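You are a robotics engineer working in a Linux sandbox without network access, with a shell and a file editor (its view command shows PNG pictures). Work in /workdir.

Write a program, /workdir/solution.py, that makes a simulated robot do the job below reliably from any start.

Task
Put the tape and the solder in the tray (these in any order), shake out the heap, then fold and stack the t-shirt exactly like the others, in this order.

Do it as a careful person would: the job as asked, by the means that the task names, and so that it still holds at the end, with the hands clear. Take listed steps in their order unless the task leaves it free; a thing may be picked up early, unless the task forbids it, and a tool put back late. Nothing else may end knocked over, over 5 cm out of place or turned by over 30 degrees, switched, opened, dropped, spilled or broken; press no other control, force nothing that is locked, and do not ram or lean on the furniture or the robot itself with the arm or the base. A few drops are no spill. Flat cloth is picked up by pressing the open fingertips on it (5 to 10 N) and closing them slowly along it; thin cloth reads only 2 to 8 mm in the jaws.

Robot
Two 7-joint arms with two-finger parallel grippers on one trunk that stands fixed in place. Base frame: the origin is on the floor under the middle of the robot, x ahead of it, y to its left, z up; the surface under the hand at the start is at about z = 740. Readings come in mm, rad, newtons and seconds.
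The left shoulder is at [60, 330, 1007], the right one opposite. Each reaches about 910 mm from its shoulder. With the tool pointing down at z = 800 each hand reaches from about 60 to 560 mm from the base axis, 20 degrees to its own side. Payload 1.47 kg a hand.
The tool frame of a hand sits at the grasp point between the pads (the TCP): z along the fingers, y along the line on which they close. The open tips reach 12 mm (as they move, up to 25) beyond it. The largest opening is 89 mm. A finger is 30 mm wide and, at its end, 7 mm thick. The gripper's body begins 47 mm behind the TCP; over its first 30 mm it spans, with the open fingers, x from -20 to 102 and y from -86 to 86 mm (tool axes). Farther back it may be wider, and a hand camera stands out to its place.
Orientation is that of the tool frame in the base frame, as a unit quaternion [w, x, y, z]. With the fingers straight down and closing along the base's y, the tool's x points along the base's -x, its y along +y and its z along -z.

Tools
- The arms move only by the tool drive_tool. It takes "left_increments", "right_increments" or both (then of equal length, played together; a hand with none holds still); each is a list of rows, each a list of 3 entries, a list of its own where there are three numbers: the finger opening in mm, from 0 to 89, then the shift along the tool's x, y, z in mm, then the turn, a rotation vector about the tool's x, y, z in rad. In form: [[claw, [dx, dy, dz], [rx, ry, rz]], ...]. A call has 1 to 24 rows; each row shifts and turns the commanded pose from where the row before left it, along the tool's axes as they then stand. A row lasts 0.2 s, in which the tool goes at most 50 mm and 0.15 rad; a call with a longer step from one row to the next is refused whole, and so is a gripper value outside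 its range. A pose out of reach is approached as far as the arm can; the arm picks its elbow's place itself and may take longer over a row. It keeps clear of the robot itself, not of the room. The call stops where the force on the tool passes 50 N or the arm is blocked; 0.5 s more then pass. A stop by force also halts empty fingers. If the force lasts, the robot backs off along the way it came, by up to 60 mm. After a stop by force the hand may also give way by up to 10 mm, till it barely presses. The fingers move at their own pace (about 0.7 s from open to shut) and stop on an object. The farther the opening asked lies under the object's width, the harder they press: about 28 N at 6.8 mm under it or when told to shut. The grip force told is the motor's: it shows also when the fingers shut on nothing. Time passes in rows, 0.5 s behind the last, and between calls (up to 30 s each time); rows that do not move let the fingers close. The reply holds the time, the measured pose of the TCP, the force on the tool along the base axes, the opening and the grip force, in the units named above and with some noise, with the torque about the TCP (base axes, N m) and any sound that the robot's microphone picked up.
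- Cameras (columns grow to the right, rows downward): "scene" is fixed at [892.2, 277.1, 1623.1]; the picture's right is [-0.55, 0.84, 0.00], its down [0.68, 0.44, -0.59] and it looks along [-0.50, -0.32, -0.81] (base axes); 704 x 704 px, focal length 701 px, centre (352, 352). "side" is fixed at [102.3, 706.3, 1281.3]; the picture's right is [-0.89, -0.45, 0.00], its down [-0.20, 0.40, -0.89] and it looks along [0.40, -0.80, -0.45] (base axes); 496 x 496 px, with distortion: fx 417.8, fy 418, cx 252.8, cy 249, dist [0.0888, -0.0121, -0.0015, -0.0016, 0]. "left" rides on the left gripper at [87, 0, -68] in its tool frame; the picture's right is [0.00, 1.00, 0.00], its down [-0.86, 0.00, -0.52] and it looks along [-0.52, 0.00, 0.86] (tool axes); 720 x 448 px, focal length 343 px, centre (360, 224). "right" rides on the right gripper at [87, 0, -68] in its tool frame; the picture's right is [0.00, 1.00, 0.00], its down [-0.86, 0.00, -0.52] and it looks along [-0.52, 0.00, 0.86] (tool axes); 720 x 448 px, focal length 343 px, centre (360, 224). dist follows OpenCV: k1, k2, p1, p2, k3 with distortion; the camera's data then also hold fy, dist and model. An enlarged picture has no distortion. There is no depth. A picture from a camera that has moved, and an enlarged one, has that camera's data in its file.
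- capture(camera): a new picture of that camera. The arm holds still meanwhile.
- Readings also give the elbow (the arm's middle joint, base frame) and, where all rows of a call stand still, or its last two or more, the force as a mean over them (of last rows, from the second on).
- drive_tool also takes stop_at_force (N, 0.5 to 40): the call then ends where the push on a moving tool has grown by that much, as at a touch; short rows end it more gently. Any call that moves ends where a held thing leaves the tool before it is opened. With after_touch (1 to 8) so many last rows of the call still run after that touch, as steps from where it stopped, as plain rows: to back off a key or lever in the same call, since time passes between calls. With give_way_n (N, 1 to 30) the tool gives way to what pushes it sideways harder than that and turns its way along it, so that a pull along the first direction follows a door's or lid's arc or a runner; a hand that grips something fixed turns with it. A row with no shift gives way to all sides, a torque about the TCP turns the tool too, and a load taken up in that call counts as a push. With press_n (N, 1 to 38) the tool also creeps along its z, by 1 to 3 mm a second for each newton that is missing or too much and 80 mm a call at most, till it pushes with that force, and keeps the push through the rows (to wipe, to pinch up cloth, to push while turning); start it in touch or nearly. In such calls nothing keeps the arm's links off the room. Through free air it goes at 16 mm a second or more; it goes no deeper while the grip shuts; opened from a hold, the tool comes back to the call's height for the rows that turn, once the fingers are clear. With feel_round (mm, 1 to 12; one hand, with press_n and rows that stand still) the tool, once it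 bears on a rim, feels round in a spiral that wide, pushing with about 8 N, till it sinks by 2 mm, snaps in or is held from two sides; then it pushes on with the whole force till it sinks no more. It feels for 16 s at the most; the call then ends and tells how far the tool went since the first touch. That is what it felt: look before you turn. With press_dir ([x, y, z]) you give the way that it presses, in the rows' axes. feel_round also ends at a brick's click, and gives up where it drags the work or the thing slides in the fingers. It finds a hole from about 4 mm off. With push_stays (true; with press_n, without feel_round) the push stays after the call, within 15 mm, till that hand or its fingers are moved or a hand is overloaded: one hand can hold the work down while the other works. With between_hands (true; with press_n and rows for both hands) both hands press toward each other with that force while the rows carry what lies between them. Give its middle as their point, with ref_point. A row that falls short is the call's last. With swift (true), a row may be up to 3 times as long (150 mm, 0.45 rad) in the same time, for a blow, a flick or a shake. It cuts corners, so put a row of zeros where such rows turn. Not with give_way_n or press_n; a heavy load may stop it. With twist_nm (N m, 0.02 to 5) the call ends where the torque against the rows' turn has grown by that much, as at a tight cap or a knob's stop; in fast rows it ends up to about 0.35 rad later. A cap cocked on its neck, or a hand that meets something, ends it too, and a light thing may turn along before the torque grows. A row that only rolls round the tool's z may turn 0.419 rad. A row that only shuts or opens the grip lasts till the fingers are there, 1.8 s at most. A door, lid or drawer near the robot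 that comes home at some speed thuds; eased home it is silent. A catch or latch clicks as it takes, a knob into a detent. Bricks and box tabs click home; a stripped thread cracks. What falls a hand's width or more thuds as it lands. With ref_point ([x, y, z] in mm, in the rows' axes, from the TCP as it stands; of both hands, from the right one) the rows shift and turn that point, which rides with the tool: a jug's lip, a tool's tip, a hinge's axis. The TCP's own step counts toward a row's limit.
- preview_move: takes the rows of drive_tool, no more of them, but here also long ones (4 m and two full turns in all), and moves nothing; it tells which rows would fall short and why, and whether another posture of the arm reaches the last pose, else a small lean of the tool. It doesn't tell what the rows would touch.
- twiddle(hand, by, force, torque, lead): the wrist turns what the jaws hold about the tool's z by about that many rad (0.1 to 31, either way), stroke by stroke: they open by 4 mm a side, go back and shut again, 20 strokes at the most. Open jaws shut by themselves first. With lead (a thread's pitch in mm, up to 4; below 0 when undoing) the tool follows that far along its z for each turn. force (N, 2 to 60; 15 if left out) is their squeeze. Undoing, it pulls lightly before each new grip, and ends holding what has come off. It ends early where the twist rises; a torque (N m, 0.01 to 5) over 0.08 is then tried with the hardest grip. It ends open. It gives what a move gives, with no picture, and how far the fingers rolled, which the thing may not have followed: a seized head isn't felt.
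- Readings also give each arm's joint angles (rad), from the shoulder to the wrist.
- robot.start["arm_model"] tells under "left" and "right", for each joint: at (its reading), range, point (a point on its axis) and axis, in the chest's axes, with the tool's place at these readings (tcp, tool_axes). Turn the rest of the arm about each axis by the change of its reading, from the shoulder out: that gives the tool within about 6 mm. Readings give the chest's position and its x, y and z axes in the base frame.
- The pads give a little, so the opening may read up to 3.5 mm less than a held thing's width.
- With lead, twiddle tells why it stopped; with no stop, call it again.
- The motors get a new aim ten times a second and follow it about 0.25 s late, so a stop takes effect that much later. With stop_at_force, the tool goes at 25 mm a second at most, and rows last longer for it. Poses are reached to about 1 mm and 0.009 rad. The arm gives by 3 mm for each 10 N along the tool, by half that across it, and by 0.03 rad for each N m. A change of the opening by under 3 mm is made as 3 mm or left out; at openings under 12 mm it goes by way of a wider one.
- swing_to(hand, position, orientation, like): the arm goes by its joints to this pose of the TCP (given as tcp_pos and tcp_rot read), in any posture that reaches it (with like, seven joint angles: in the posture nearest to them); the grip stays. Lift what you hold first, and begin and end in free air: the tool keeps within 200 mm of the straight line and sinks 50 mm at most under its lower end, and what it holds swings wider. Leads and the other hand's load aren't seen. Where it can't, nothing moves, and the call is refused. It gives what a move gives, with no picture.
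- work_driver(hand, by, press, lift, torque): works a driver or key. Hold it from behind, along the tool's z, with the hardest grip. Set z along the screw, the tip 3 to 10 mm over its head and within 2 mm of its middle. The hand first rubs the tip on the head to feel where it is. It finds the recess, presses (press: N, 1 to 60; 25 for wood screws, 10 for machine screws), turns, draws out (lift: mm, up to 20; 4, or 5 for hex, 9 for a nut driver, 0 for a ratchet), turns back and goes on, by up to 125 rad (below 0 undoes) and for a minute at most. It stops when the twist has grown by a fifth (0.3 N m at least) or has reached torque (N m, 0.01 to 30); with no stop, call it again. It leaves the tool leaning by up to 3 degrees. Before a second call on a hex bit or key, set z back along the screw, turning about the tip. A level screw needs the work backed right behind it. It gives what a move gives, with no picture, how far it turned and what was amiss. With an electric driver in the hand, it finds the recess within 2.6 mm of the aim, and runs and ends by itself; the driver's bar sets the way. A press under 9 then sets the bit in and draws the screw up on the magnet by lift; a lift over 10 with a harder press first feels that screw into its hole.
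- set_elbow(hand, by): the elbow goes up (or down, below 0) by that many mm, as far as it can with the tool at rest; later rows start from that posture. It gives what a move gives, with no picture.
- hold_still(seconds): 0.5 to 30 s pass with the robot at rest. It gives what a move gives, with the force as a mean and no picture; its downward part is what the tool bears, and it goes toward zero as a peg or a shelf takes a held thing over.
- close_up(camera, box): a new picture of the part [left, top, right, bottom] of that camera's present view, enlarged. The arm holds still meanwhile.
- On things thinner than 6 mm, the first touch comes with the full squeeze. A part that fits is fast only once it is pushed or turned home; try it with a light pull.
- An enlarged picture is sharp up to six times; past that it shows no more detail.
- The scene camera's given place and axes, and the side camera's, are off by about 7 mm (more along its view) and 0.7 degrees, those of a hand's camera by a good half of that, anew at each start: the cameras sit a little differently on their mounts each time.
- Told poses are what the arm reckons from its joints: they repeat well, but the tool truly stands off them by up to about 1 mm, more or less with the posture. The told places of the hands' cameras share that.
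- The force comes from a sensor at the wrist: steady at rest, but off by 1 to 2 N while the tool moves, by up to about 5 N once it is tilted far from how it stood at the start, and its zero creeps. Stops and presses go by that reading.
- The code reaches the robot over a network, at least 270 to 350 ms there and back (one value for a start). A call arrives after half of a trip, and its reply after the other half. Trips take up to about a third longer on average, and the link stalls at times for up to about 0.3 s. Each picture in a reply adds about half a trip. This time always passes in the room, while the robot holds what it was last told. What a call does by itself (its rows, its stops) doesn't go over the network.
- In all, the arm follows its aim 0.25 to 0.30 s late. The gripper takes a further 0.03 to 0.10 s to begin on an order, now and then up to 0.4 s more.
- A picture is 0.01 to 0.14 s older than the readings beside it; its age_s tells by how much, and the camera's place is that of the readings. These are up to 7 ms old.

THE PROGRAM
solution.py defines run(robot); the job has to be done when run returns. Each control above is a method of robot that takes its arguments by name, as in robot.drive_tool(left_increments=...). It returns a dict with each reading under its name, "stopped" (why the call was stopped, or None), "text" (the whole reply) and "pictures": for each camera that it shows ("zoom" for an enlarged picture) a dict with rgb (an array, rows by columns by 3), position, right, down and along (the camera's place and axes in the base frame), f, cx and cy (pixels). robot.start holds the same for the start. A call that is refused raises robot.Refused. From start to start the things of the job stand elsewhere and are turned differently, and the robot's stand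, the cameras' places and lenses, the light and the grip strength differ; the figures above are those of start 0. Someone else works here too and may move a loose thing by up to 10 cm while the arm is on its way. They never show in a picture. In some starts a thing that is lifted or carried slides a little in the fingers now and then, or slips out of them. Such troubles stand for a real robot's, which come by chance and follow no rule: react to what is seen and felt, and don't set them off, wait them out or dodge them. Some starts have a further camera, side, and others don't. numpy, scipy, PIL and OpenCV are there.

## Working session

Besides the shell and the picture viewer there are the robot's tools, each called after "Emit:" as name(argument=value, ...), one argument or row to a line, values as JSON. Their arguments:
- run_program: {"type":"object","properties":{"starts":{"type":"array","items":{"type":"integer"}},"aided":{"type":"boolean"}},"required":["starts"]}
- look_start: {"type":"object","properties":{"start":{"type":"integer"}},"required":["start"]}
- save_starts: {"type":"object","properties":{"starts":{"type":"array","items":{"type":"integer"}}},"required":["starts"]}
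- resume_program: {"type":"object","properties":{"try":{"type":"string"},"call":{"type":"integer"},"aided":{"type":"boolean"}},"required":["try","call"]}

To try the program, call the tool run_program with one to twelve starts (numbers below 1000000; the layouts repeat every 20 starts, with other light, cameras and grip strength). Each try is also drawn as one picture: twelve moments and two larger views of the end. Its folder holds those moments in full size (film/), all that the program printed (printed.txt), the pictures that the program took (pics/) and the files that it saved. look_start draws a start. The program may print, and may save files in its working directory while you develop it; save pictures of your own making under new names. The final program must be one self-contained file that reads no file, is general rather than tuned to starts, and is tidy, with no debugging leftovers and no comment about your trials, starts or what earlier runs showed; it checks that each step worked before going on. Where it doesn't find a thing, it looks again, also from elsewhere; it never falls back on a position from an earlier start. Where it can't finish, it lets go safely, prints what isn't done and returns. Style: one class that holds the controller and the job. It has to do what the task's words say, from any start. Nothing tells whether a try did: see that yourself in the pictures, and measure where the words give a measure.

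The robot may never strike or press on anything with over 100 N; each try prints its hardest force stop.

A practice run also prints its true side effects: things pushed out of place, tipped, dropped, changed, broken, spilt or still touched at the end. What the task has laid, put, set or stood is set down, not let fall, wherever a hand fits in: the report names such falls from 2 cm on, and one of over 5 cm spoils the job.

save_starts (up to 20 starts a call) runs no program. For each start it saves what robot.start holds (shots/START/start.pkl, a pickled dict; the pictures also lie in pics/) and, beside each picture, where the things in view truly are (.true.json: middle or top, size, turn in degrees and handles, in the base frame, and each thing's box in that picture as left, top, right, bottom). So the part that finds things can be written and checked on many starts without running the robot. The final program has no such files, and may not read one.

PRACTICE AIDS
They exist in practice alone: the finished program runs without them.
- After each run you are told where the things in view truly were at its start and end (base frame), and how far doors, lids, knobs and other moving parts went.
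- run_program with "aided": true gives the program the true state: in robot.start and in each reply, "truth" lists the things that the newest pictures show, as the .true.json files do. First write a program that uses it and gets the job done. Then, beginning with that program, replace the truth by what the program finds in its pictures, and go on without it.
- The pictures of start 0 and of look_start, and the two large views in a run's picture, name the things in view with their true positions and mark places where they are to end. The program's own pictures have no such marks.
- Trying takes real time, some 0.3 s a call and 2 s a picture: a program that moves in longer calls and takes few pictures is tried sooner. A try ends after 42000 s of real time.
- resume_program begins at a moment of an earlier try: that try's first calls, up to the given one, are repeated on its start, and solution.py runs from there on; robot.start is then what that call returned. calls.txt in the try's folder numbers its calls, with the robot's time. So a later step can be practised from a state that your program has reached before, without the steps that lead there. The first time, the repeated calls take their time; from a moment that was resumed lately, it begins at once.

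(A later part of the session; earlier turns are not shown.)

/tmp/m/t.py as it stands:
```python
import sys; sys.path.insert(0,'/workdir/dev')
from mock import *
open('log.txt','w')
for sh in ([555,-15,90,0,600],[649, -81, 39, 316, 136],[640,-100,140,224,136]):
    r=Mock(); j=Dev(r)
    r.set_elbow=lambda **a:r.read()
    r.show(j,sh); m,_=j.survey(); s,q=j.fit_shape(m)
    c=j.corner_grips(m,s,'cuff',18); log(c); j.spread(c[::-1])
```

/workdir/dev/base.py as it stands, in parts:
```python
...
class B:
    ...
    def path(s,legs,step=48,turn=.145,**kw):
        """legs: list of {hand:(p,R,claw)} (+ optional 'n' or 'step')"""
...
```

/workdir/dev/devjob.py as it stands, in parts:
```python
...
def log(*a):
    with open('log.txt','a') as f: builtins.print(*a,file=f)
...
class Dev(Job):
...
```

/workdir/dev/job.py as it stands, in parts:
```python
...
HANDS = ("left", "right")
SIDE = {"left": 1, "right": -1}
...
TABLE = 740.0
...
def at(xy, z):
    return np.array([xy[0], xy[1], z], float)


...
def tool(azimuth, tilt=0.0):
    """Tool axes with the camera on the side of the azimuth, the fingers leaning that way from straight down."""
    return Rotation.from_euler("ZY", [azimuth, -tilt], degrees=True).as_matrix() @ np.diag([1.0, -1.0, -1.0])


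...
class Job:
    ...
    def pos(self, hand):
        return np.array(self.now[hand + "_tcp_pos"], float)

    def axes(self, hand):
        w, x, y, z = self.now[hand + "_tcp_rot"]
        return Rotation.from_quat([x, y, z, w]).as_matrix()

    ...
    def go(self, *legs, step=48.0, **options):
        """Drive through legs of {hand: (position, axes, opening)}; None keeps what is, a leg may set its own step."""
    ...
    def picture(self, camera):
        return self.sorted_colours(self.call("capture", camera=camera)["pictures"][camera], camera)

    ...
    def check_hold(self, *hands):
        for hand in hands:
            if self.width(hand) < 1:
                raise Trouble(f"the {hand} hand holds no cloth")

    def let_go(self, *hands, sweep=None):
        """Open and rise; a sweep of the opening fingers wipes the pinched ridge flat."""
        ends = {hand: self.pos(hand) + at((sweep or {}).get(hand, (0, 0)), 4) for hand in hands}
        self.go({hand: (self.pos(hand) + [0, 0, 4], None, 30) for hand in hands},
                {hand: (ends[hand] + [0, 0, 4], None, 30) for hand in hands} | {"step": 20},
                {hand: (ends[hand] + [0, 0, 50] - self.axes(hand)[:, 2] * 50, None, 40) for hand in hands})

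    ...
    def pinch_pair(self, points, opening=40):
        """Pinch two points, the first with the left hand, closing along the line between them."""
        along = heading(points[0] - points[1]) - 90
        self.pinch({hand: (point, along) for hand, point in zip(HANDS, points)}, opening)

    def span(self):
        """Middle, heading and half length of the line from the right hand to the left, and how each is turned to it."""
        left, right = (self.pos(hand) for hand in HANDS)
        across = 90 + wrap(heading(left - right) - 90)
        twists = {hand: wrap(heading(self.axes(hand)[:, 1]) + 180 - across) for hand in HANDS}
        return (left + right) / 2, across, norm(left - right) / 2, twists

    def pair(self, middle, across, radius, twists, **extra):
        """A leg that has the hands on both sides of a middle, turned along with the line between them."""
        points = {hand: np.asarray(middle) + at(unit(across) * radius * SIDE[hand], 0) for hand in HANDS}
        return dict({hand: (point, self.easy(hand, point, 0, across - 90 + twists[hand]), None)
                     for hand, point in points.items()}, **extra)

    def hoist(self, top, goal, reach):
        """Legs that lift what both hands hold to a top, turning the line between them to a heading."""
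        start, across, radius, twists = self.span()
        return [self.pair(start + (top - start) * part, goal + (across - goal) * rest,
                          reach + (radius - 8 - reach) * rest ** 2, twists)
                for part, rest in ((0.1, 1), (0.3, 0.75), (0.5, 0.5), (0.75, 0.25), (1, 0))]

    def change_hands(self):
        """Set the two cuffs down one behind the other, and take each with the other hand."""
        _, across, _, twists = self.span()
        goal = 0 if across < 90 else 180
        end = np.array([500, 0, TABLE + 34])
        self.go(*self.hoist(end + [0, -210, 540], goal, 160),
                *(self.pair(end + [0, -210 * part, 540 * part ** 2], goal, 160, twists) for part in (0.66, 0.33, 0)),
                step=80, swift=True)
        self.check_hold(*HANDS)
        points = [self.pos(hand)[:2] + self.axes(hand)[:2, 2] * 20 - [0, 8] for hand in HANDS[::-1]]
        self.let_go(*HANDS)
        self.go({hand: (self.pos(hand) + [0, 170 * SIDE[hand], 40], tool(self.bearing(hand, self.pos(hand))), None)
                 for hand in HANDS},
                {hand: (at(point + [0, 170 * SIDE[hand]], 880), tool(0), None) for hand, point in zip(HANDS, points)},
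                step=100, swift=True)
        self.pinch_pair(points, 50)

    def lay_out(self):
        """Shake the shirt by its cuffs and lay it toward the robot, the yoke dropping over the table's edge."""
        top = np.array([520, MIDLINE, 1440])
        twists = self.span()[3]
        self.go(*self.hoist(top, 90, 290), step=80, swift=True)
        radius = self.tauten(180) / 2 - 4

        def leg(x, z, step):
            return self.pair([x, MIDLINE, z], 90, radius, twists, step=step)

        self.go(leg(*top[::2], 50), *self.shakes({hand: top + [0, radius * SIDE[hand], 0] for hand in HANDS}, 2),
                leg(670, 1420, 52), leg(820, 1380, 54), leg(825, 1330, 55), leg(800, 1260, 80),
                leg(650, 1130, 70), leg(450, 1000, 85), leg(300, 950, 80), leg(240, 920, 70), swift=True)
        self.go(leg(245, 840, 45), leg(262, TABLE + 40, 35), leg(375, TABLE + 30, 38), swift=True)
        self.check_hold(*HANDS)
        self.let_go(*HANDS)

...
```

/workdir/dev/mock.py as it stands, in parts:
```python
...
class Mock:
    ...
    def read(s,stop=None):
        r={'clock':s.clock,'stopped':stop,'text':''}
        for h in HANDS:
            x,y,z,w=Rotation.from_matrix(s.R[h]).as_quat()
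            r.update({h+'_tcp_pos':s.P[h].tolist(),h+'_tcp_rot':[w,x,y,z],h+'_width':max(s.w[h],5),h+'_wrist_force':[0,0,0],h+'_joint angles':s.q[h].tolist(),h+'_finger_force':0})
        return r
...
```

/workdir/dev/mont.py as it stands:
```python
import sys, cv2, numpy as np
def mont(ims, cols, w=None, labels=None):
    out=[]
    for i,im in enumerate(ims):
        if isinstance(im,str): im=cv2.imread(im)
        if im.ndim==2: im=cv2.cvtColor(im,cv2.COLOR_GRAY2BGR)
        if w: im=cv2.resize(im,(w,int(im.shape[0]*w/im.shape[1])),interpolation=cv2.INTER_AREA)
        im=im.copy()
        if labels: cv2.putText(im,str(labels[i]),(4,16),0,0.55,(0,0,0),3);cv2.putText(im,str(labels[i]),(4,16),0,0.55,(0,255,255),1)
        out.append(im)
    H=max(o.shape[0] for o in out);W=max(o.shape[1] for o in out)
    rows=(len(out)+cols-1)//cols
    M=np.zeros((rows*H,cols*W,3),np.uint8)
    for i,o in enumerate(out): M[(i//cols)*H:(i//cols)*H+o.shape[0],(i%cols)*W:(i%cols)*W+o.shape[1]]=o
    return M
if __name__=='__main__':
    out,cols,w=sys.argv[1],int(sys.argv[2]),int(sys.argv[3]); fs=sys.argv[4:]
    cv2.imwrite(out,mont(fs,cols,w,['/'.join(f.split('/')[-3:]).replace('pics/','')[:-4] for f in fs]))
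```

```bash
cd /workdir; python3 - <<'E'
s=open('dev/job.py').read()
i=s.index("    def change_hands(self):"); k=s.index("    def lay_out(self):")
s=s[:i]+'''    def change_hands(self):
        """Set the two cuffs down one behind the other, and take each with the other hand."""
        _, across, _, twists = self.span()
        near = 1 if across > 90 else -1
        goal = 90 + 90 * near
        end, top = np.array([545, 0, TABLE + 34]), np.array([-55, 190 * near, 480])
        self.go(*self.hoist(end + top, goal - 20 * near, 175),
                *(self.pair(end + top * [part, part, part ** 2], goal - 20 * near * part ** 2, 225 - 50 * part, twists)
                  for part in (0.66, 0.33, 0)), step=70, swift=True)
        self.check_hold(*HANDS)
        points = [self.pos(hand)[:2] + self.axes(hand)[:2, 2] * 20 + [0, 8 * near] for hand in HANDS[::-1]]
        self.let_go(*HANDS)
        self.go({hand: (self.pos(hand) + [0, 170 * SIDE[hand], 20], None, None) for hand in HANDS},
                {hand: (at(point + [0, 170 * SIDE[hand]], 880), tool(0, 10), None) for hand, point in zip(HANDS, points)},
                step=100, swift=True)
        self.pinch_pair(points, 50)

'''+s[k:]
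open('dev/job.py','w').write(s)
E
cd /tmp/m; sed -i 's/for sh in (\[555,-15,90,0,600\]/for sh in ([555,-15,92,0,600],[555,-15,88,0,600]/' t.py; python3 t.py; cut -c1-200 log.txt | grep -B1 -E "change_hands|pinch/|REACH" | grep -v '^--' | cut -c1-170
```

```text
      gap ((360, 6, 6), 0) q6min [(0.4), (0.4)]
4 pinch/pinch 11 r1(+1) c4.9  l[401,312,765] w5.0 F[0,0,0] q[0.6,0.0,-0.5,2.7,0.1,0.4,0.0] | r[424,-352,765] w5.0 F[0,0,0] q[0.3,0.1,-0.4,2.6,0.1,0.4,-0.2] ['']
      gap ((212, 4, 3), 23) q6min [(0.4), (0.4)]
5 spread/change_hands 23 r1(+0) c10.4  l[320,0,774] w5.0 F[0,0,0] q[0.4,0.2,0.4,2.4,-0.2,0.5,2.6] | r[770,0,774] w5.0 F[0,0,0] q[0.4,1.1,0.0,1.1,-0.0,0.5,-1.1] ['']
      gap ((200, 4, 3), 4) q6min [(0.5), (0.5)]
6 change_hands/let_go 4 r1(+0) c12.0  l[320,0,878] w40.0 F[0,0,0] q[0.4,-0.0,0.5,2.4,0.0,0.8,2.5] | r[750,-9,873] w40.0 F[0,0,0] q[0.4,0.8,0.0,1.3,-0.0,0.6,-1.1] ['']
      gap ((200, 4, 3), 0) q6min [(0.8), (0.4)]
7 spread/change_hands 7 r1(+0) c14.3  l[778,182,880] w40.0 F[0,0,0] q[0.1,0.9,0.2,0.9,-0.3,1.1,0.3] | r[320,-162,880] w40.0 F[0,0,0] q[0.6,-0.5,0.0,2.8,-0.1,0.7,0.7] ['']
      gap ((295, 1, 4), 8) q6min [(0.8), (0.5)]
8 pinch/pinch 10 r1(+0) c17.1  l[777,16,769] w5.0 F[0,0,0] q[-0.0,1.3,0.7,0.9,-0.2,0.8,-1.1] | r[320,8,765] w5.0 F[0,0,0] q[0.5,0.3,0.4,2.4,-0.2,0.5,2.6] ['']
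      gap ((360, 6, 6), 0) q6min [(0.4), (0.4)]
4 pinch/pinch 12 r1(+1) c5.1  l[424,322,765] w5.0 F[0,0,0] q[0.6,0.1,-0.6,2.6,0.1,0.4,-0.1] | r[401,-342,765] w5.0 F[0,0,0] q[0.3,0.0,-0.3,2.7,0.0,0.4,-0.0] ['']
      gap ((190, 3, 4), 23) q6min [(0.4), (0.4)]
5 spread/change_hands 23 r1(+0) c10.6  l[770,0,774] w5.0 F[0,0,0] q[0.5,1.1,-0.1,1.1,0.2,0.5,-1.2] | r[320,0,774] w5.0 F[0,0,0] q[0.1,0.3,0.7,2.4,-0.4,0.5,2.8] ['']
      gap ((175, 3, 4), 4) q6min [(0.5), (0.5)]
6 change_hands/let_go 4 r1(+0) c12.2  l[750,9,873] w40.0 F[0,0,0] q[0.6,0.8,-0.2,1.3,0.2,0.6,-1.2] | r[320,0,878] w40.0 F[0,0,0] q[-0.1,-0.1,1.0,2.4,0.1,0.8,2.4] ['']
      gap ((175, 3, 4), 0) q6min [(0.4), (0.8)]
7 spread/change_hands 7 r1(+0) c14.5  l[320,162,880] w40.0 F[0,0,0] q[0.9,-0.6,-0.2,2.8,-0.4,0.7,0.9] | r[778,-182,880] w40.0 F[0,0,0] q[-0.1,1.0,0.6,0.9,-0.6,1.2,0.4] ['
      gap ((310, 4, 1), 8) q6min [(0.5), (0.8)]
8 pinch/pinch 10 r1(+0) c17.3  l[320,-8,765] w5.0 F[0,0,0] q[0.8,0.2,0.1,2.4,-0.0,0.5,2.5] | r[777,-16,769] w5.0 F[0,0,0] q[-0.1,1.5,1.0,0.8,-0.6,0.8,-0.9] ['']
      gap ((360, 6, 6), 0) q6min [(1.0), (0.4)]
4 pinch/pinch 12 r1(+1) c5.1  l[735,232,765] w5.0 F[0,0,0] q[0.4,1.0,-0.4,1.1,0.4,1.1,-0.9] | r[300,-179,765] w5.0 F[0,0,0] q[0.2,-0.1,0.4,2.9,0.2,0.4,1.3] ['']
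      gap ((181, 3, 4), 22) q6min [(0.5), (0.4)]
5 spread/change_hands 22 r1(+0) c10.4  l[770,0,774] w5.0 F[0,0,0] q[0.6,1.1,-0.2,1.1,0.3,0.5,-1.3] | r[320,0,774] w5.0 F[0,0,0] q[-0.0,0.3,0.9,2.4,-0.5,0.6,2.9] ['']
      gap ((166, 3, 4), 4) q6min [(0.5), (0.6)]
6 change_hands/let_go 4 r1(+0) c12.0  l[750,9,873] w40.0 F[0,0,0] q[0.6,0.8,-0.2,1.3,0.3,0.6,-1.3] | r[320,0,878] w40.0 F[0,0,0] q[-0.3,-0.1,1.2,2.4,0.2,0.8,2.4] ['']
      gap ((166, 3, 4), 0) q6min [(0.4), (0.8)]
7 spread/change_hands 7 r1(+0) c14.3  l[320,162,880] w40.0 F[0,0,0] q[1.0,-0.6,-0.4,2.8,-0.4,0.8,0.9] | r[778,-182,880] w40.0 F[0,0,0] q[-0.1,1.1,0.8,0.9,-0.8,1.2,0.5] ['
      gap ((313, 4, 1), 8) q6min [(0.5), (0.9)]
8 pinch/pinch 10 r1(+0) c17.1  l[320,-8,765] w5.0 F[0,0,0] q[1.0,0.2,-0.1,2.4,0.0,0.5,2.4] | r[777,-16,769] w5.0 F[0,0,0] q[-0.1,1.5,1.1,0.8,-0.8,0.9,-0.9] ['']
      gap ((327, 4, 0), 6) q6min [(0.4), (0.9)]
4 pinch/pinch 13 r1(+1) c5.3  l[290,7,765] w5.0 F[0,0,0] q[0.5,0.2,0.4,2.5,-0.2,0.5,2.0] | r[781,-422,767] w5.0 F[0,0,0] q[0.0,1.2,-0.4,0.9,0.6,1.1,-1.2] ['']
      gap ((172, 4, 3), 23) q6min [(0.5), (0.5)]
5 spread/change_hands 23 r1(+0) c10.8  l[320,0,774] w5.0 F[0,0,0] q[0.3,0.3,0.6,2.4,-0.3,0.5,2.7] | r[770,0,774] w5.0 F[0,0,0] q[0.6,1.1,-0.3,1.1,0.4,0.5,-1.3] ['']
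      gap ((157, 4, 3), 4) q6min [(0.5), (0.5)]
6 change_hands/let_go 4 r1(+0) c12.4  l[320,0,878] w40.0 F[0,0,0] q[0.1,-0.1,0.8,2.4,0.1,0.8,2.5] | r[750,-9,873] w40.0 F[0,0,0] q[0.7,0.8,-0.3,1.3,0.4,0.6,-1.3] ['']
      gap ((157, 4, 3), 0) q6min [(0.8), (0.4)]
7 spread/change_hands 7 r1(+0) c14.7  l[778,182,880] w40.0 F[0,0,0] q[-0.0,1.0,0.4,0.9,-0.4,1.1,0.4] | r[320,-162,880] w40.0 F[0,0,0] q[1.1,-0.6,-0.5,2.8,-0.5,0.8,1.0] ['
      gap ((304, 1, 4), 8) q6min [(0.8), (0.5)]
8 pinch/pinch 10 r1(+0) c17.5  l[777,16,769] w5.0 F[0,0,0] q[-0.1,1.4,0.9,0.9,-0.4,0.8,-1.0] | r[320,8,765] w5.0 F[0,0,0] q[1.1,0.3,-0.2,2.4,0.1,0.5,2.4] ['']
```

```bash
cd /workdir; for d in runs/01[0-3]*; do echo $d $(stat -c %y $d/log.txt 2>/dev/null| cut -c12-19) $(grep -oE "r[0-9]+\(\+[0-9]+\) c[0-9.]+" $d/log.txt 2>/dev/null | tail -1); done; nproc
cat > solution.py <<'E'
import sys; sys.path.insert(0,'/workdir/dev')
from devjob import *
def run(robot):
    j=Dev(robot); log('start',time.strftime('%H:%M:%S'))
    j.run(); j.picture('scene'); log('end',time.strftime('%H:%M:%S'))
E
```

```text
runs/010_start0 00:49:34
runs/011_start0 01:01:31 r107(+1) c127.3
runs/011_start3 01:02:21 r157(+1) c226.9
runs/011_start4 01:01:09 r85(+1) c111.6
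runs/011_start6 01:00:52 r67(+2) c84.9
runs/012_start0 01:05:48 r113(+3) c123.3
runs/012_start3 01:05:47 r114(+3) c125.3
runs/012_start6 01:05:45 r112(+2) c131.5
runs/012_start9 01:05:41 r108(+2) c130.7
runs/013_start0 01:56:09 r2156(+3) c247.0
runs/013_start4 01:55:54 r2141(+7) c248.6
runs/013_start6 01:48:47 r1714(+3) c226.9
runs/013_start7 01:44:27 r1457(+3) c222.6
2
```

Emit:
run_program(
  starts=[0,5,2,9],
  aided=true,
)

```text
start 0: the program ran to its end; ended at 114 s after 70 calls; force stops 2, the hardest at 50 N; side effects: odds tray was pushed out of place; picture: runs/030_start0/film.png
truly, at the start (base frame, mm): tape middle [350.0, -37.0, 749.0], turned -94.0 degrees; tray top [410.0, 95.0, 744.0], turned -107.0 degrees; solder middle [403.0, -437.0, 752.0], turned 97.0 degrees; red t-shirt middle [641.0, -240.0, 793.0], its own corners (two of the hem, then the upper outer ends) [[736.0, -268.0, 742.0], [687.0, -249.0, 741.0], [739.0, -159.0, 753.0], [719.0, -193.0, 744.0]], the middle of its top edge [617.0, -242.0, 833.0], 12% lying open; tray middle [410.0, 95.0, 753.0], turned -107.0 degrees
truly, at the end (base frame, mm): tape middle [942.0, 286.0, 753.0], turned -73.0 degrees; tray top [937.0, 315.0, 744.0], turned -90.0 degrees; solder middle [950.0, 336.0, 756.0], turned 114.0 degrees; red t-shirt middle [641.0, -240.0, 793.0], its own corners (two of the hem, then the upper outer ends) [[736.0, -268.0, 742.0], [687.0, -249.0, 741.0], [739.0, -159.0, 753.0], [719.0, -193.0, 744.0]], the middle of its top edge [617.0, -242.0, 833.0], 12% lying open; tray middle [937.0, 315.0, 753.0], turned -90.0 degrees; radiator motor leaflet middle [931.0, 720.0, 973.0], turned -90.0 degrees; folded red t-shirt middle [522.0,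 -691.0, 769.0], turned -83.0 degrees
tape: stopped in row 4 (right hand): the held thing left the tool; the commanded pose is now the measured one
Not done: stopped in row 3 (left hand): the force on the tool passed its limit at 50 N (the readings are from after the stop); the commanded pose is now the measured one
tray: the fingers met something
Not done: stopped in row 3 (left hand): the force on the tool passed its limit at 50 N (the readings are from after the stop); the commanded pose is now the measured one

start 5: the program ran to its end; ended at 1149 s after 406 calls; force stops 1, the hardest at 50 N; side effects: odds tray was pushed out of place; picture: runs/030_start5/film.png
truly, at the start (base frame, mm): tape middle [345.0, -86.0, 749.0], turned -66.0 degrees; tray top [458.0, 103.0, 744.0], turned -74.0 degrees; solder middle [369.0, -415.0, 752.0], turned 102.0 degrees; red t-shirt middle [651.0, -219.0, 793.0], its own corners (two of the hem, then the upper outer ends) [[556.0, -192.0, 742.0], [605.0, -210.0, 741.0], [553.0, -300.0, 753.0], [573.0, -267.0, 744.0]], the middle of its top edge [675.0, -217.0, 833.0], 12% lying open; tray middle [458.0, 103.0, 753.0], turned -74.0 degrees
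truly, at the end (base frame, mm): tape middle [935.0, 279.0, 753.0], turned -83.0 degrees; tray top [935.0, 314.0, 744.0], turned -90.0 degrees; solder middle [946.0, 333.0, 756.0], turned 80.0 degrees; red t-shirt middle [666.0, -136.0, 747.0], its own corners (two of the hem, then the upper outer ends) [[760.0, 267.0, 763.0], [540.0, 65.0, 742.0], [633.0, -470.0, 743.0], [409.0, -87.0, 744.0]], the middle of its top edge [611.0, -391.0, 748.0], 53% lying open; tray middle [935.0, 314.0, 753.0], turned -90.0 degrees; radiator motor leaflet middle [931.0, 720.0, 973.0], turned -90.0 degrees
solder: the grip is empty
shirt: the shirt would not lie flat
shirt: the left hand fell short
shirt: the shirt would not lie flat
Not done: the shirt is not folded and stacked
tray: the fingers met something
Not done: stopped in row 3 (left hand): the force on the tool passed its limit at 50 N (the readings are from after the stop); the commanded pose is now the measured one

start 2: the program ran to its end; ended at 1381 s after 472 calls; force stops 0; side effects: none; picture: runs/030_start2/film.png
truly, at the start (base frame, mm): tape middle [349.0, -92.0, 749.0], turned -103.0 degrees; tray top [475.0, 88.0, 744.0], turned -73.0 degrees; solder middle [385.0, -419.0, 752.0], turned 61.0 degrees; red t-shirt middle [646.0, -241.0, 779.0], its own corners (two of the hem, then the upper outer ends) [[774.0, -246.0, 742.0], [634.0, -275.0, 741.0], [749.0, -133.0, 742.0], [731.0, -308.0, 741.0]], the middle of its top edge [512.0, -209.0, 744.0], 13% lying open; tray middle [475.0, 88.0, 753.0], turned -73.0 degrees
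truly, at the end (base frame, mm): tape middle [485.0, 58.0, 753.0], turned -103.0 degrees; tray top [473.0, 86.0, 744.0], turned -72.0 degrees; solder middle [478.0, 109.0, 756.0], turned 61.0 degrees; red t-shirt middle [646.0, -157.0, 747.0], its own corners (two of the hem, then the upper outer ends) [[595.0, 148.0, 742.0], [460.0, 12.0, 765.0], [593.0, -476.0, 750.0], [418.0, -95.0, 744.0]], the middle of its top edge [612.0, -408.0, 747.0], 50% lying open; tray middle [473.0, 86.0, 753.0], turned -72.0 degrees
shirt: the shirt would not lie flat
shirt: the left hand fell short
shirt: the shirt would not lie flat
Not done: the shirt is not folded and stacked

start 9: the program ran to its end; ended at 98 s after 55 calls; force stops 0; side effects: odds tray was pushed out of place; picture: runs/030_start9/film.png
truly, at the start (base frame, mm): tape middle [337.0, -50.0, 749.0], turned -81.0 degrees; tray top [459.0, 87.0, 744.0], turned -75.0 degrees; solder middle [388.0, -409.0, 752.0], turned 103.0 degrees; red t-shirt middle [646.0, -219.0, 779.0], its own corners (two of the hem, then the upper outer ends) [[518.0, -214.0, 742.0], [658.0, -184.0, 741.0], [543.0, -326.0, 742.0], [561.0, -151.0, 741.0]], the middle of its top edge [781.0, -251.0, 744.0], 13% lying open; tray middle [459.0, 87.0, 753.0], turned -75.0 degrees
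truly, at the end (base frame, mm): tape middle [865.0, 269.0, 753.0], turned -94.0 degrees; tray top [862.0, 300.0, 744.0], turned -87.0 degrees; solder middle [869.0, 321.0, 756.0], turned 90.0 degrees; red t-shirt middle [646.0, -219.0, 779.0], its own corners (two of the hem, then the upper outer ends) [[518.0, -214.0, 742.0], [658.0, -184.0, 741.0], [543.0, -326.0, 742.0], [561.0, -151.0, 741.0]], the middle of its top edge [781.0, -251.0, 744.0], 13% lying open; tray middle [862.0, 300.0, 753.0], turned -87.0 degrees; radiator motor leaflet middle [932.0, 720.0, 973.0], turned -90.0 degrees; folded red t-shirt middle [536.0, -669.0, 769.0], turned -90.0 degrees
tray: stopped in row 19 (left hand): the arm was blocked; the commanded pose is now the measured one
Not done: the left hand fell short
Not done: the left hand fell short
```

```bash
cd /workdir; grep -v own_corners runs/030_start0/log.txt | cut -c1-260 | tail -32; echo; grep -v own_corners runs/030_start9/log.txt | cut -c1-260 | tail -14
```

```text
44 stow/carry 1 r55(+1) c77.6  r[428,116,770] w49.6 F[0,0,0] q[0.8,0.6,0.0,1.8,-0.0,0.7,-0.4] 
45 prepare/stow 4 r56(+1) c79.3  r[428,116,960] w59.2 F[0,0,0] q[0.8,0.4,0.1,1.6,-0.0,1.2,-0.4] 
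46 prepare/stow 9 r57(+2) c82.1  r[402,-201,1120] w88.7 F[0,0,-1] q[0.5,-0.7,-0.1,2.4,-0.2,1.1,0.3] 
47 capture {'camera': 'right'} +1
48 capture {'camera': 'right'} +1
49 find_pile/find_pile 6 r60(+1) c85.6  r[486,-670,1212] w88.7 F[0,0,0] q[0.8,-0.4,-1.3,1.6,-0.2,1.2,-0.5] 
50 capture {'camera': 'right'} +1
   pile [521, -697] 6.6 [357, 282] [([522, -691, 769], None)]
51 capture {'camera': 'left'} +1
52 prepare/find_tray 6 r62(+1) c88.7  l[355,133,960] w88.7 F[0,0,0] q[0.7,-0.8,-0.1,2.9,-0.1,0.5,0.1] 
53 capture {'camera': 'left'} +1
54 capture {'camera': 'left'} +0
55 slide_tray/find_tray 1 r64(+1) c90.8  l[359,132,960] w88.7 F[0,0,0] q[0.7,-0.7,-0.1,2.9,-0.1,0.5,0.1] 
56 capture {'camera': 'left'} +0
57 prepare/slide_tray 4 r66(+1) c93.9  l[394,168,805] w24.1 F[0,0,0] q[1.7,-0.5,-1.4,2.8,-2.4,0.5,2.1] 
58 prepare/slide_tray 3 r67(+1) c96.0  l[394,168,775] w24.1 F[0,0,0] q[1.9,-0.5,-1.7,2.8,-2.5,0.6,2.1] 
59 prepare/slide_tray 1 r68(+1) c97.5  l[394,168,775] w2.7 F[0,0,0] q[1.9,-0.5,-1.7,2.8,-2.5,0.6,2.1] 
60 prepare/slide_tray 19 r75(+6) c102.2  l[900,380,775] w2.7 F[0,1,0] q[2.7,-1.5,-2.3,0.8,-1.2,0.5,0.4] 
61 prepare/slide_tray 1 r76(+1) c103.4  l[901,378,776] w20.1 F[0,0,0] q[2.7,-1.5,-2.3,0.8,-1.2,0.5,0.4] 
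62 prepare/slide_tray 3 r77(+1) c104.9 stopped in row 3 (left hand): the force on the tool passed its limit at 50 N (th l[861,377,826] w19.7 F[3,-1,0] q[2.6,-1.2,-2.3,1.2,-1.3,0.5,0.6] ['stops so far: 1, the hardest at 50 N']
## Not done: stopped in row 3 (left hand): the force on the tool passed its limit at 50 N (the readings are from after the stop); the commanded pose is now the measured one
63 capture {'camera': 'left'} +1
64 slide_tray/find_tray 4 r78(+1) c107.2  l[872,319,959] w88.7 F[0,0,1] q[2.7,-1.1,-2.2,1.0,-1.1,0.8,0.5] ['stops so far: 1, the hardest at 50 N']
65 capture {'camera': 'left'} +0
66 attempt/slide_tray 4 r80(+1) c109.4  l[900,380,812] w24.1 F[0,-1,7] q[2.7,-1.4,-2.3,0.8,-1.2,0.6,0.4] ['stops so far: 1, the hardest at 50 N']
67 attempt/slide_tray 4 r81(+1) c110.8 stopped in row 2 (left hand): the force on the tool changed by as much as was as l[900,380,811] w23.5 F[-1,-2,2] q[2.7,-1.4,-2.2,0.8,-1.2,0.6,0.4] ['stops so far: 1, the hardest at 50 N']
## tray: the fingers met something
68 attempt/slide_tray 1 r82(+1) c112.4  l[900,380,812] w19.7 F[1,-2,3] q[2.7,-1.4,-2.2,0.8,-1.2,0.6,0.4] ['stops so far: 1, the hardest at 50 N']
69 attempt/slide_tray 3 r82(+1) c113.9 stopped in row 3 (left hand): the force on the tool passed its limit at 50 N (th l[860,377,857] w19.0 F[2,-2,0] q[2.5,-1.2,-2.2,1.2,-1.3,0.5,0.6] ['stops so far: 2, the hardest at 50 N']
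## Not done: stopped in row 3 (left hand): the force on the tool passed its limit at 50 N (the readings are from after the stop); the commanded pose is now the measured one
70 capture {'camera': 'scene'} +1
end 05:34:40

46 prepare/slide_tray 4 r56(+1) c80.8  l[407,142,775] w24.1 F[0,0,0] q[-1.0,-0.7,1.8,2.8,-0.4,-0.2,1.6] 
47 prepare/slide_tray 1 r57(+1) c82.0  l[407,142,775] w2.8 F[0,0,0] q[-1.0,-0.7,1.8,2.8,-0.4,-0.2,1.6] 
48 prepare/slide_tray 19 r67(+10) c89.4 stopped in row 19 (left hand): the arm was blocked; the commanded pose is now th l[822,362,776] w2.8 F[0,0,2] q[-3.0,-1.5,1.9,0.5,-1.6,-0.8,2.7] ['stops so far: 1']
## tray: stopped in row 19 (left hand): the arm was blocked; the commanded pose is now the measured one
49 prepare/slide_tray 1 r68(+1) c90.7  l[823,362,775] w19.9 F[0,0,0] q[-3.0,-1.5,1.9,0.5,-1.6,-0.8,2.7] ['stops so far: 1']
50 prepare/slide_tray 3 r70(+1) c93.2  l[749,358,858] w19.9 F[0,0,0] q[-2.6,-1.2,1.9,1.5,-1.4,-0.9,2.1] ['stops so far: 1']
51 capture {'camera': 'left'} +1
52 slide_tray/find_tray 3 r71(+1) c96.0  l[775,328,914] w88.8 F[0,0,0] q[-2.9,-1.3,1.8,0.6,-1.7,-1.1,2.8] ['left hand out of reach, approached as far as the arm can: row 2 (row 2: the arm is stretched; short by 13.0 mm and 0.017 rad)', 'stops so far: 1']
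## Not done: the left hand fell short
53 capture {'camera': 'left'} +1
54 slide_tray/find_tray 2 r73(+1) c97.6  l[775,327,915] w88.5 F[0,0,0] q[-2.9,-1.3,1.7,0.5,-1.7,-1.1,2.8] ['left hand out of reach, approached as far as the arm can: row 1 (row 1: the arm is stretched; short by 28.0 mm and 0.052 rad)', 'stops so far: 1']
## Not done: the left hand fell short
55 capture {'camera': 'scene'} +1
end 05:34:30
```

```bash
cd /workdir; for s in 5 2; do echo == $s; grep -E "start|end|fit|##|ready|taut " runs/030_start$s/log.txt | grep -v tauten | cut -c1-80 | paste -sd'|' | sed 's/  */ /g; s/| ready False/ /g' | fold -w 2000; grep -oE "r[0-9]+\(\+[0-9]+\) c[0-9.]+" runs/030_start$s/log.txt | tail -1; grep -oE "/(shake_loose|lay_out|draw_out|change_hands)" runs/030_start$s/log.txt | uniq -c | tr -s ' \n' ' '; echo; ls runs/030_start$s/see* | wc -l; done
```

```text
== 5
start 05:33:17|## solder: the grip is empty| fit [704, -342, 106, 180, 0] 0.28  hem [1041, -247] [221, 221, 123, 122]| taut 714.8080861322148| fit [709, -140, 132, 228, 95] 0.966  hem [640, 93] [38, 112, 10, 69]| taut 591.8691071512349| fit [561, -20, 91, 65, 245] 0.94  hem [911, -13] [8, 33, 49, 43]| taut 633.035544025768| fit [554, -18, 91, 1, 618] 0.968  hem [904, -13] [3, 19, 26, 63]| taut 657.9036783602901| fit [649, -17, 90, 270, 255] 0.907  hem [809, -17] [68, 70, 56, 62]| taut 633.50432516282| fit [556, -13, 91, 4, 597] 0.97  hem [906, -7] [15, 21, 5, 48]| taut 659.6013644618998| fit [559, -6, 92, 65, 192] 0.914  hem [909, 3] [19, 4, 69, 33]| taut 761.6168131022317| fit [721, -149, 132, 227, 88] 0.958  hem [643, 89] [9, 116, 10, 19]| taut 647.1105083368683| fit [556, -29, 91, 84, 136] 0.946  hem [906, -20] [6, 26, 37, 46]| taut 667.1196444416848| fit [562, -10, 89, 80, 202] 0.922  hem [912, -18] [5, 15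, 47, 8]| taut 682.826163822096|## shirt: the shirt would not lie flat| fit [550, -17, 91, -2, 622] 0.978| ready True hem [900, -8] [10, 15, 10, 28]|## shirt: the left hand fell short| fit [556, -135, 93, 178, 15] 0.908  hem [906, -117] [15, 47, 110, 87]| taut 750.1000599919987| fit [804, -153, 215, 144, 0] 0.938  hem [602, 133] [34, 10, 41, 70]| taut 757.2261551214407| fit [791, -150, 214, 141, -5] 0.933  hem [594, 139] [77, 11, 9, 69]| taut 731.5091660396334| fit [762, -140, 137, 219, 26] 0.923  hem [609, 141] [9, 55, 67, 5]| taut 723.0253384218288| fit [786, -145, 145, 213, 14] 0.905  hem [630, 153] [32, 90, 21, 24]| taut 743.8021309461272| fit [759, -151, 141, 218, 26] 0.906  hem [602, 128] [10, 70, 48, 16]| taut 732.7290563366516| fit [817, -163, 218, 139, -12] 0.866  hem [604, 114] [39, 25, 49, 48]| taut 717.0145674949708| fit [779, -132, 144, 212, 30] 0.902  hem [669, 170] [29, 99, 10, 24]| taut 738.807282043159| fit [783, -150, 138, 219, 21] 0.871  hem [624, 135] [13, 74, 56, 5]| taut 747.2087325506843| fit [777, -156, 137, 219, 15] 0.87  hem [603, 126]
 [30, 54, 42, 9]| taut 732.2060365771373|## shirt: the shirt would not lie flat|## Not done: the shirt is not folded and stacked|## tray: the fingers met something|## Not done: stopped in row 3 (left hand): the force on the tool passed its limi|end 07:51:20
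r8282(+1) c1148.2
 6 /shake_loose 3 /lay_out 1 /draw_out 3 /lay_out 1 /draw_out 3 /lay_out 1 /draw_out 3 /lay_out 1 /draw_out 3 /lay_out 1 /draw_out 6 /shake_loose 3 /lay_out 1 /draw_out 3 /lay_out 1 /draw_out 3 /lay_out 1 /draw_out 60 /shake_loose 
44
== 2
start 05:33:17| fit [715, -354, 99, 180, 0] 0.262  hem [1061, -300] [283, 283, 137, 136]| taut 398.90927539980817| fit [556, -109, 229, 257, 17] 0.649  hem [671, -404] [74, 45, 67, 89]| taut 683.7078177116305| fit [802, -87, 32, 325, 13] 0.905| taut 694.1310178921556| fit [823, -84, 38, 319, 7] 0.733  hem [590, -333] [68, 0, 58, 60]| taut 770.9128744546949| fit [684, -86, 45, 312, 92] 0.955| taut 584.609621884553| fit [554, -30, 91, 85, 141] 0.918  hem [904, -24] [8, 32, 22, 106]| taut 739.8007907538353| fit [680, -108, 127, 229, 101] 0.919| taut 576.6041970017214| fit [556, -2, 88, 94, 156] 0.937  hem [905, -13] [19, 12, 45, 52]| taut 662.832014917807| fit [554, -16, 90, 88, 168] 0.96  hem [904, -14] [16, 14, 30, 10]| taut 704.1044382760274| fit [556, -18, 91, 94, 166] 0.929  hem [906, -13] [6, 23, 34, 14]| taut 678.4942520021817|## shirt: the shirt would not lie flat| fit [557, -18, 90, 34, 294] 0.953  hem [907, -15] [5, 23, 69, 26]| taut 716.5102232348119| fit [729, -113, 124, 236, 67] 0.891  hem [573, 83] [54, 37, 14, 21]| taut 713.0000631136018| fit [557, -10, 89, 91, 148] 0.932  hem [907, -19] [10, 15, 57, 4]| taut 655.800770051393| fit [622, -18, 91, 272, 278] 0.935  hem [829, -19] [69, 69, 7, 58]| taut 686.1143563575973| fit [550, -15, 91, 1, 612] 0.965| ready True hem [900, -6] [10, 6, 16, 24]|## shirt: the left hand fell short| fit [565, -130, 91, 180, 10] 0.909  hem [915, -127] [10, 17, 116, 93]| taut 714.8038751993444| fit [801, -130, 1, 359, 3] 0.834  hem [804, -480] [68, 67, 30, 44]| taut 716.522916590949|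 fit [788, -139, 145, 209, 29] 0.883  hem [709, 177] [6, 72, 4, 26]| taut 706.8080998404022| fit [775, -143, 143, 213, 22] 0.874  hem [652, 162] [29, 92, 5, 5]| taut 704.5244495402554| fit [780, -133, 144, 211, 24] 0.897  hem [673, 177] [42, 108, 12, 11]| taut 734.9070757585615| fit [784, -152, 144, 212, 14] 0.83  hem [649, 155] [22, 102, 26, 12]| taut 731.7063208692406| fit [801, -154, 211, 146, -5] 0.784  hem [618, 144] [83, 14, 8, 30]| taut 716.719
8476392293| fit [775, -145, 146, 212, 20] 0.883  hem [638, 156] [25, 102, 6, 3]| taut 729.701219678301| fit [767, -154, 145, 212, 24] 0.909  hem [648, 151] [8, 95, 5, 14]| taut 740.5121673544602| fit [762, -153, 147, 211, 30] 0.928  hem [647, 149] [12, 58, 12, 16]| taut 761.2198696828664|## shirt: the shirt would not lie flat|## Not done: the shirt is not folded and stacked|end 08:21:16
r10077(+2) c1379.9
 24 /shake_loose 2 /change_hands 3 /lay_out 1 /draw_out 6 /shake_loose 2 /change_hands 3 /lay_out 1 /draw_out 3 /lay_out 1 /draw_out 3 /lay_out 1 /draw_out 3 /lay_out 1 /draw_out 6 /shake_loose 3 /lay_out 1 /draw_out 3 /lay_out 1 /draw_out 3 /lay_out 1 /draw_out 60 /shake_loose 
52
```

```bash
cd /workdir; cat > dev/sees.py <<'E'
import sys,glob,cv2; sys.path.insert(0,'/workdir/dev')
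from mont import mont
import numpy as np
# sees.py out cols run:first-last[:step] ...
ims=[];labs=[]
for a in sys.argv[3:]:
    d,r=a.split(':',1); 
    for part in r.split(','):
        p=[int(v) for v in part.split('-')]
        for k in range(p[0],p[-1]+1):
            im=cv2.imread(f'/workdir/runs/{d}/see{k:02d}.png')
            if im is None: continue
            im=im[50:,:480]; ims.append(np.clip((im/255.)**1.1*300,0,255).astype(np.uint8)); labs.append(f'{d[-3:]} {k}')
cols=int(sys.argv[2]); w=1600//cols
ims=[cv2.resize(i,(min(w,480),int(i.shape[0]*min(w,480)/480)),interpolation=cv2.INTER_AREA) for i in ims]
cv2.imwrite(sys.argv[1],mont(ims,cols,None,labs))
E
python3 dev/sees.py view/a.png 5 030_start5:1-25
```

```text
(no output)
```

View /workdir/view/a.png

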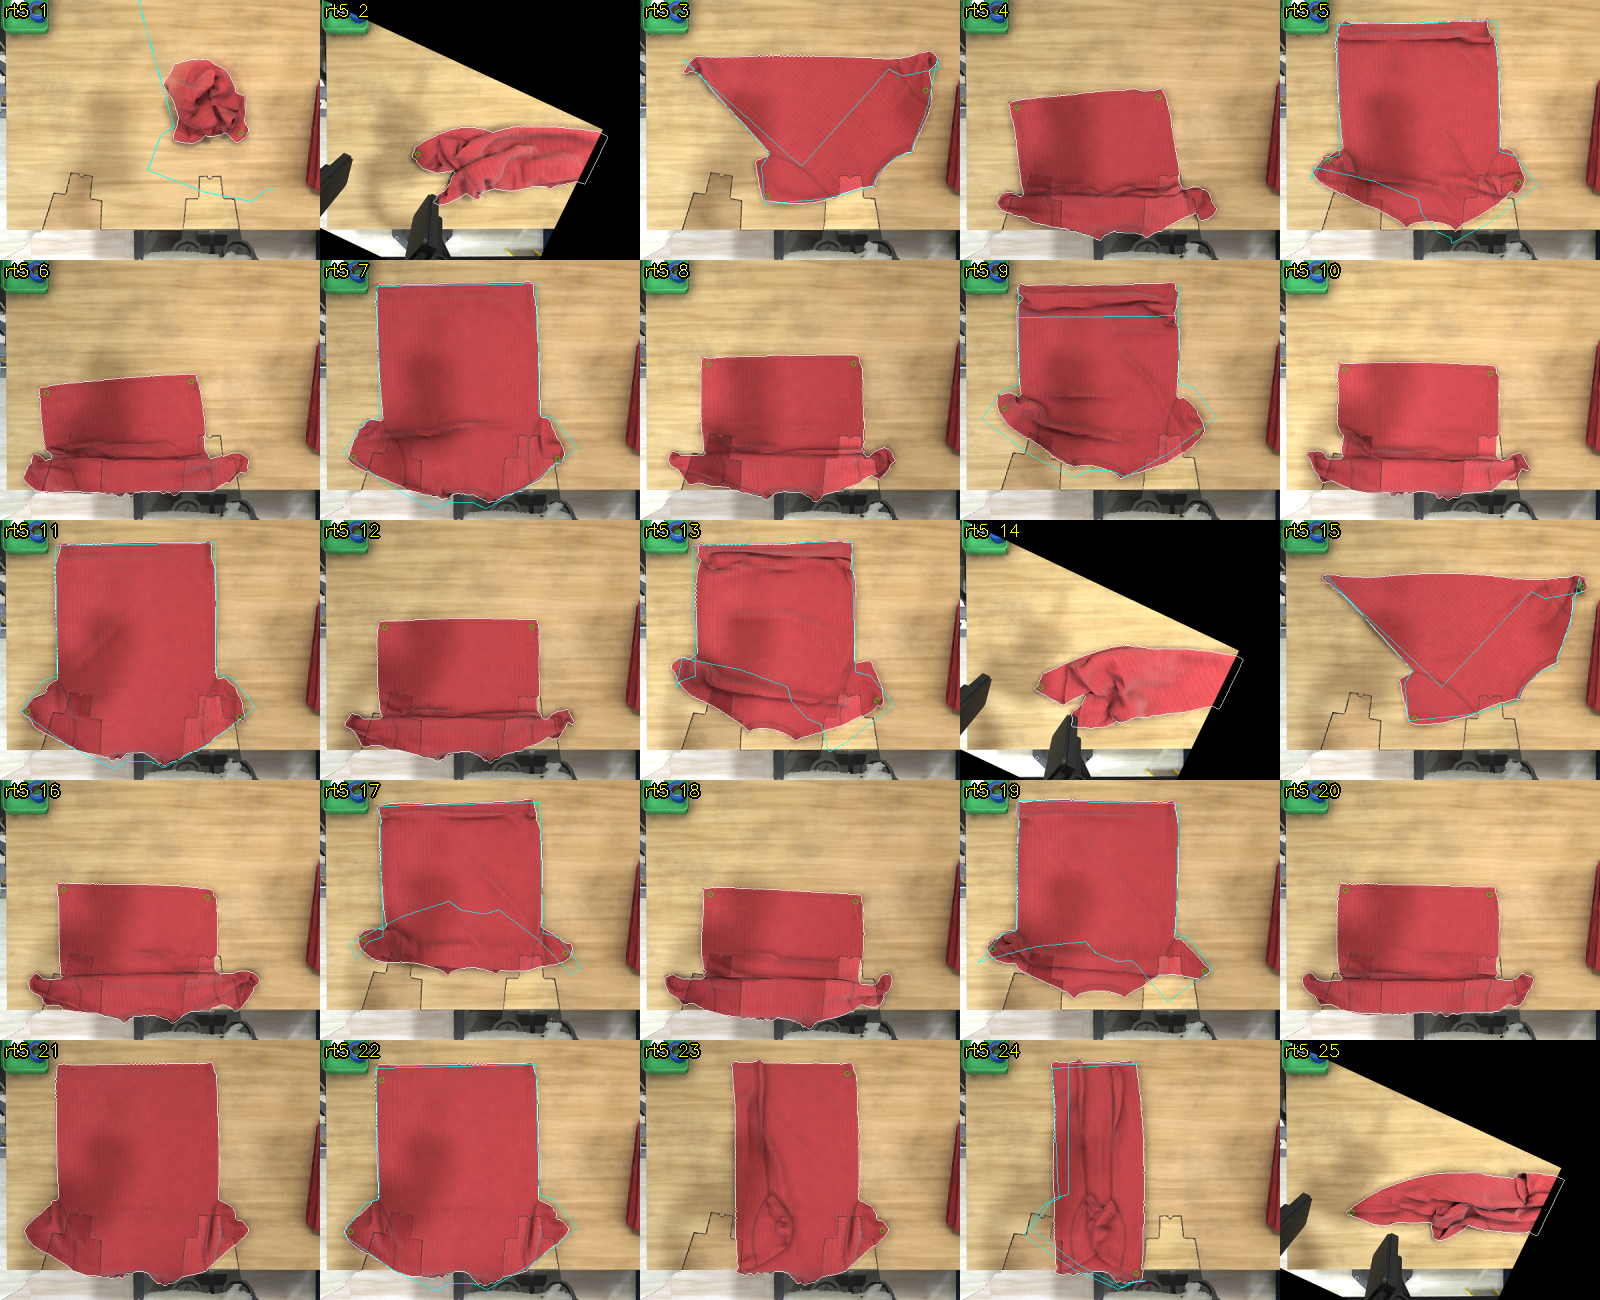

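```bash
cd /workdir; python3 dev/sees.py view/a.png 6 030_start2:1-36
```

```text
(no output)
```

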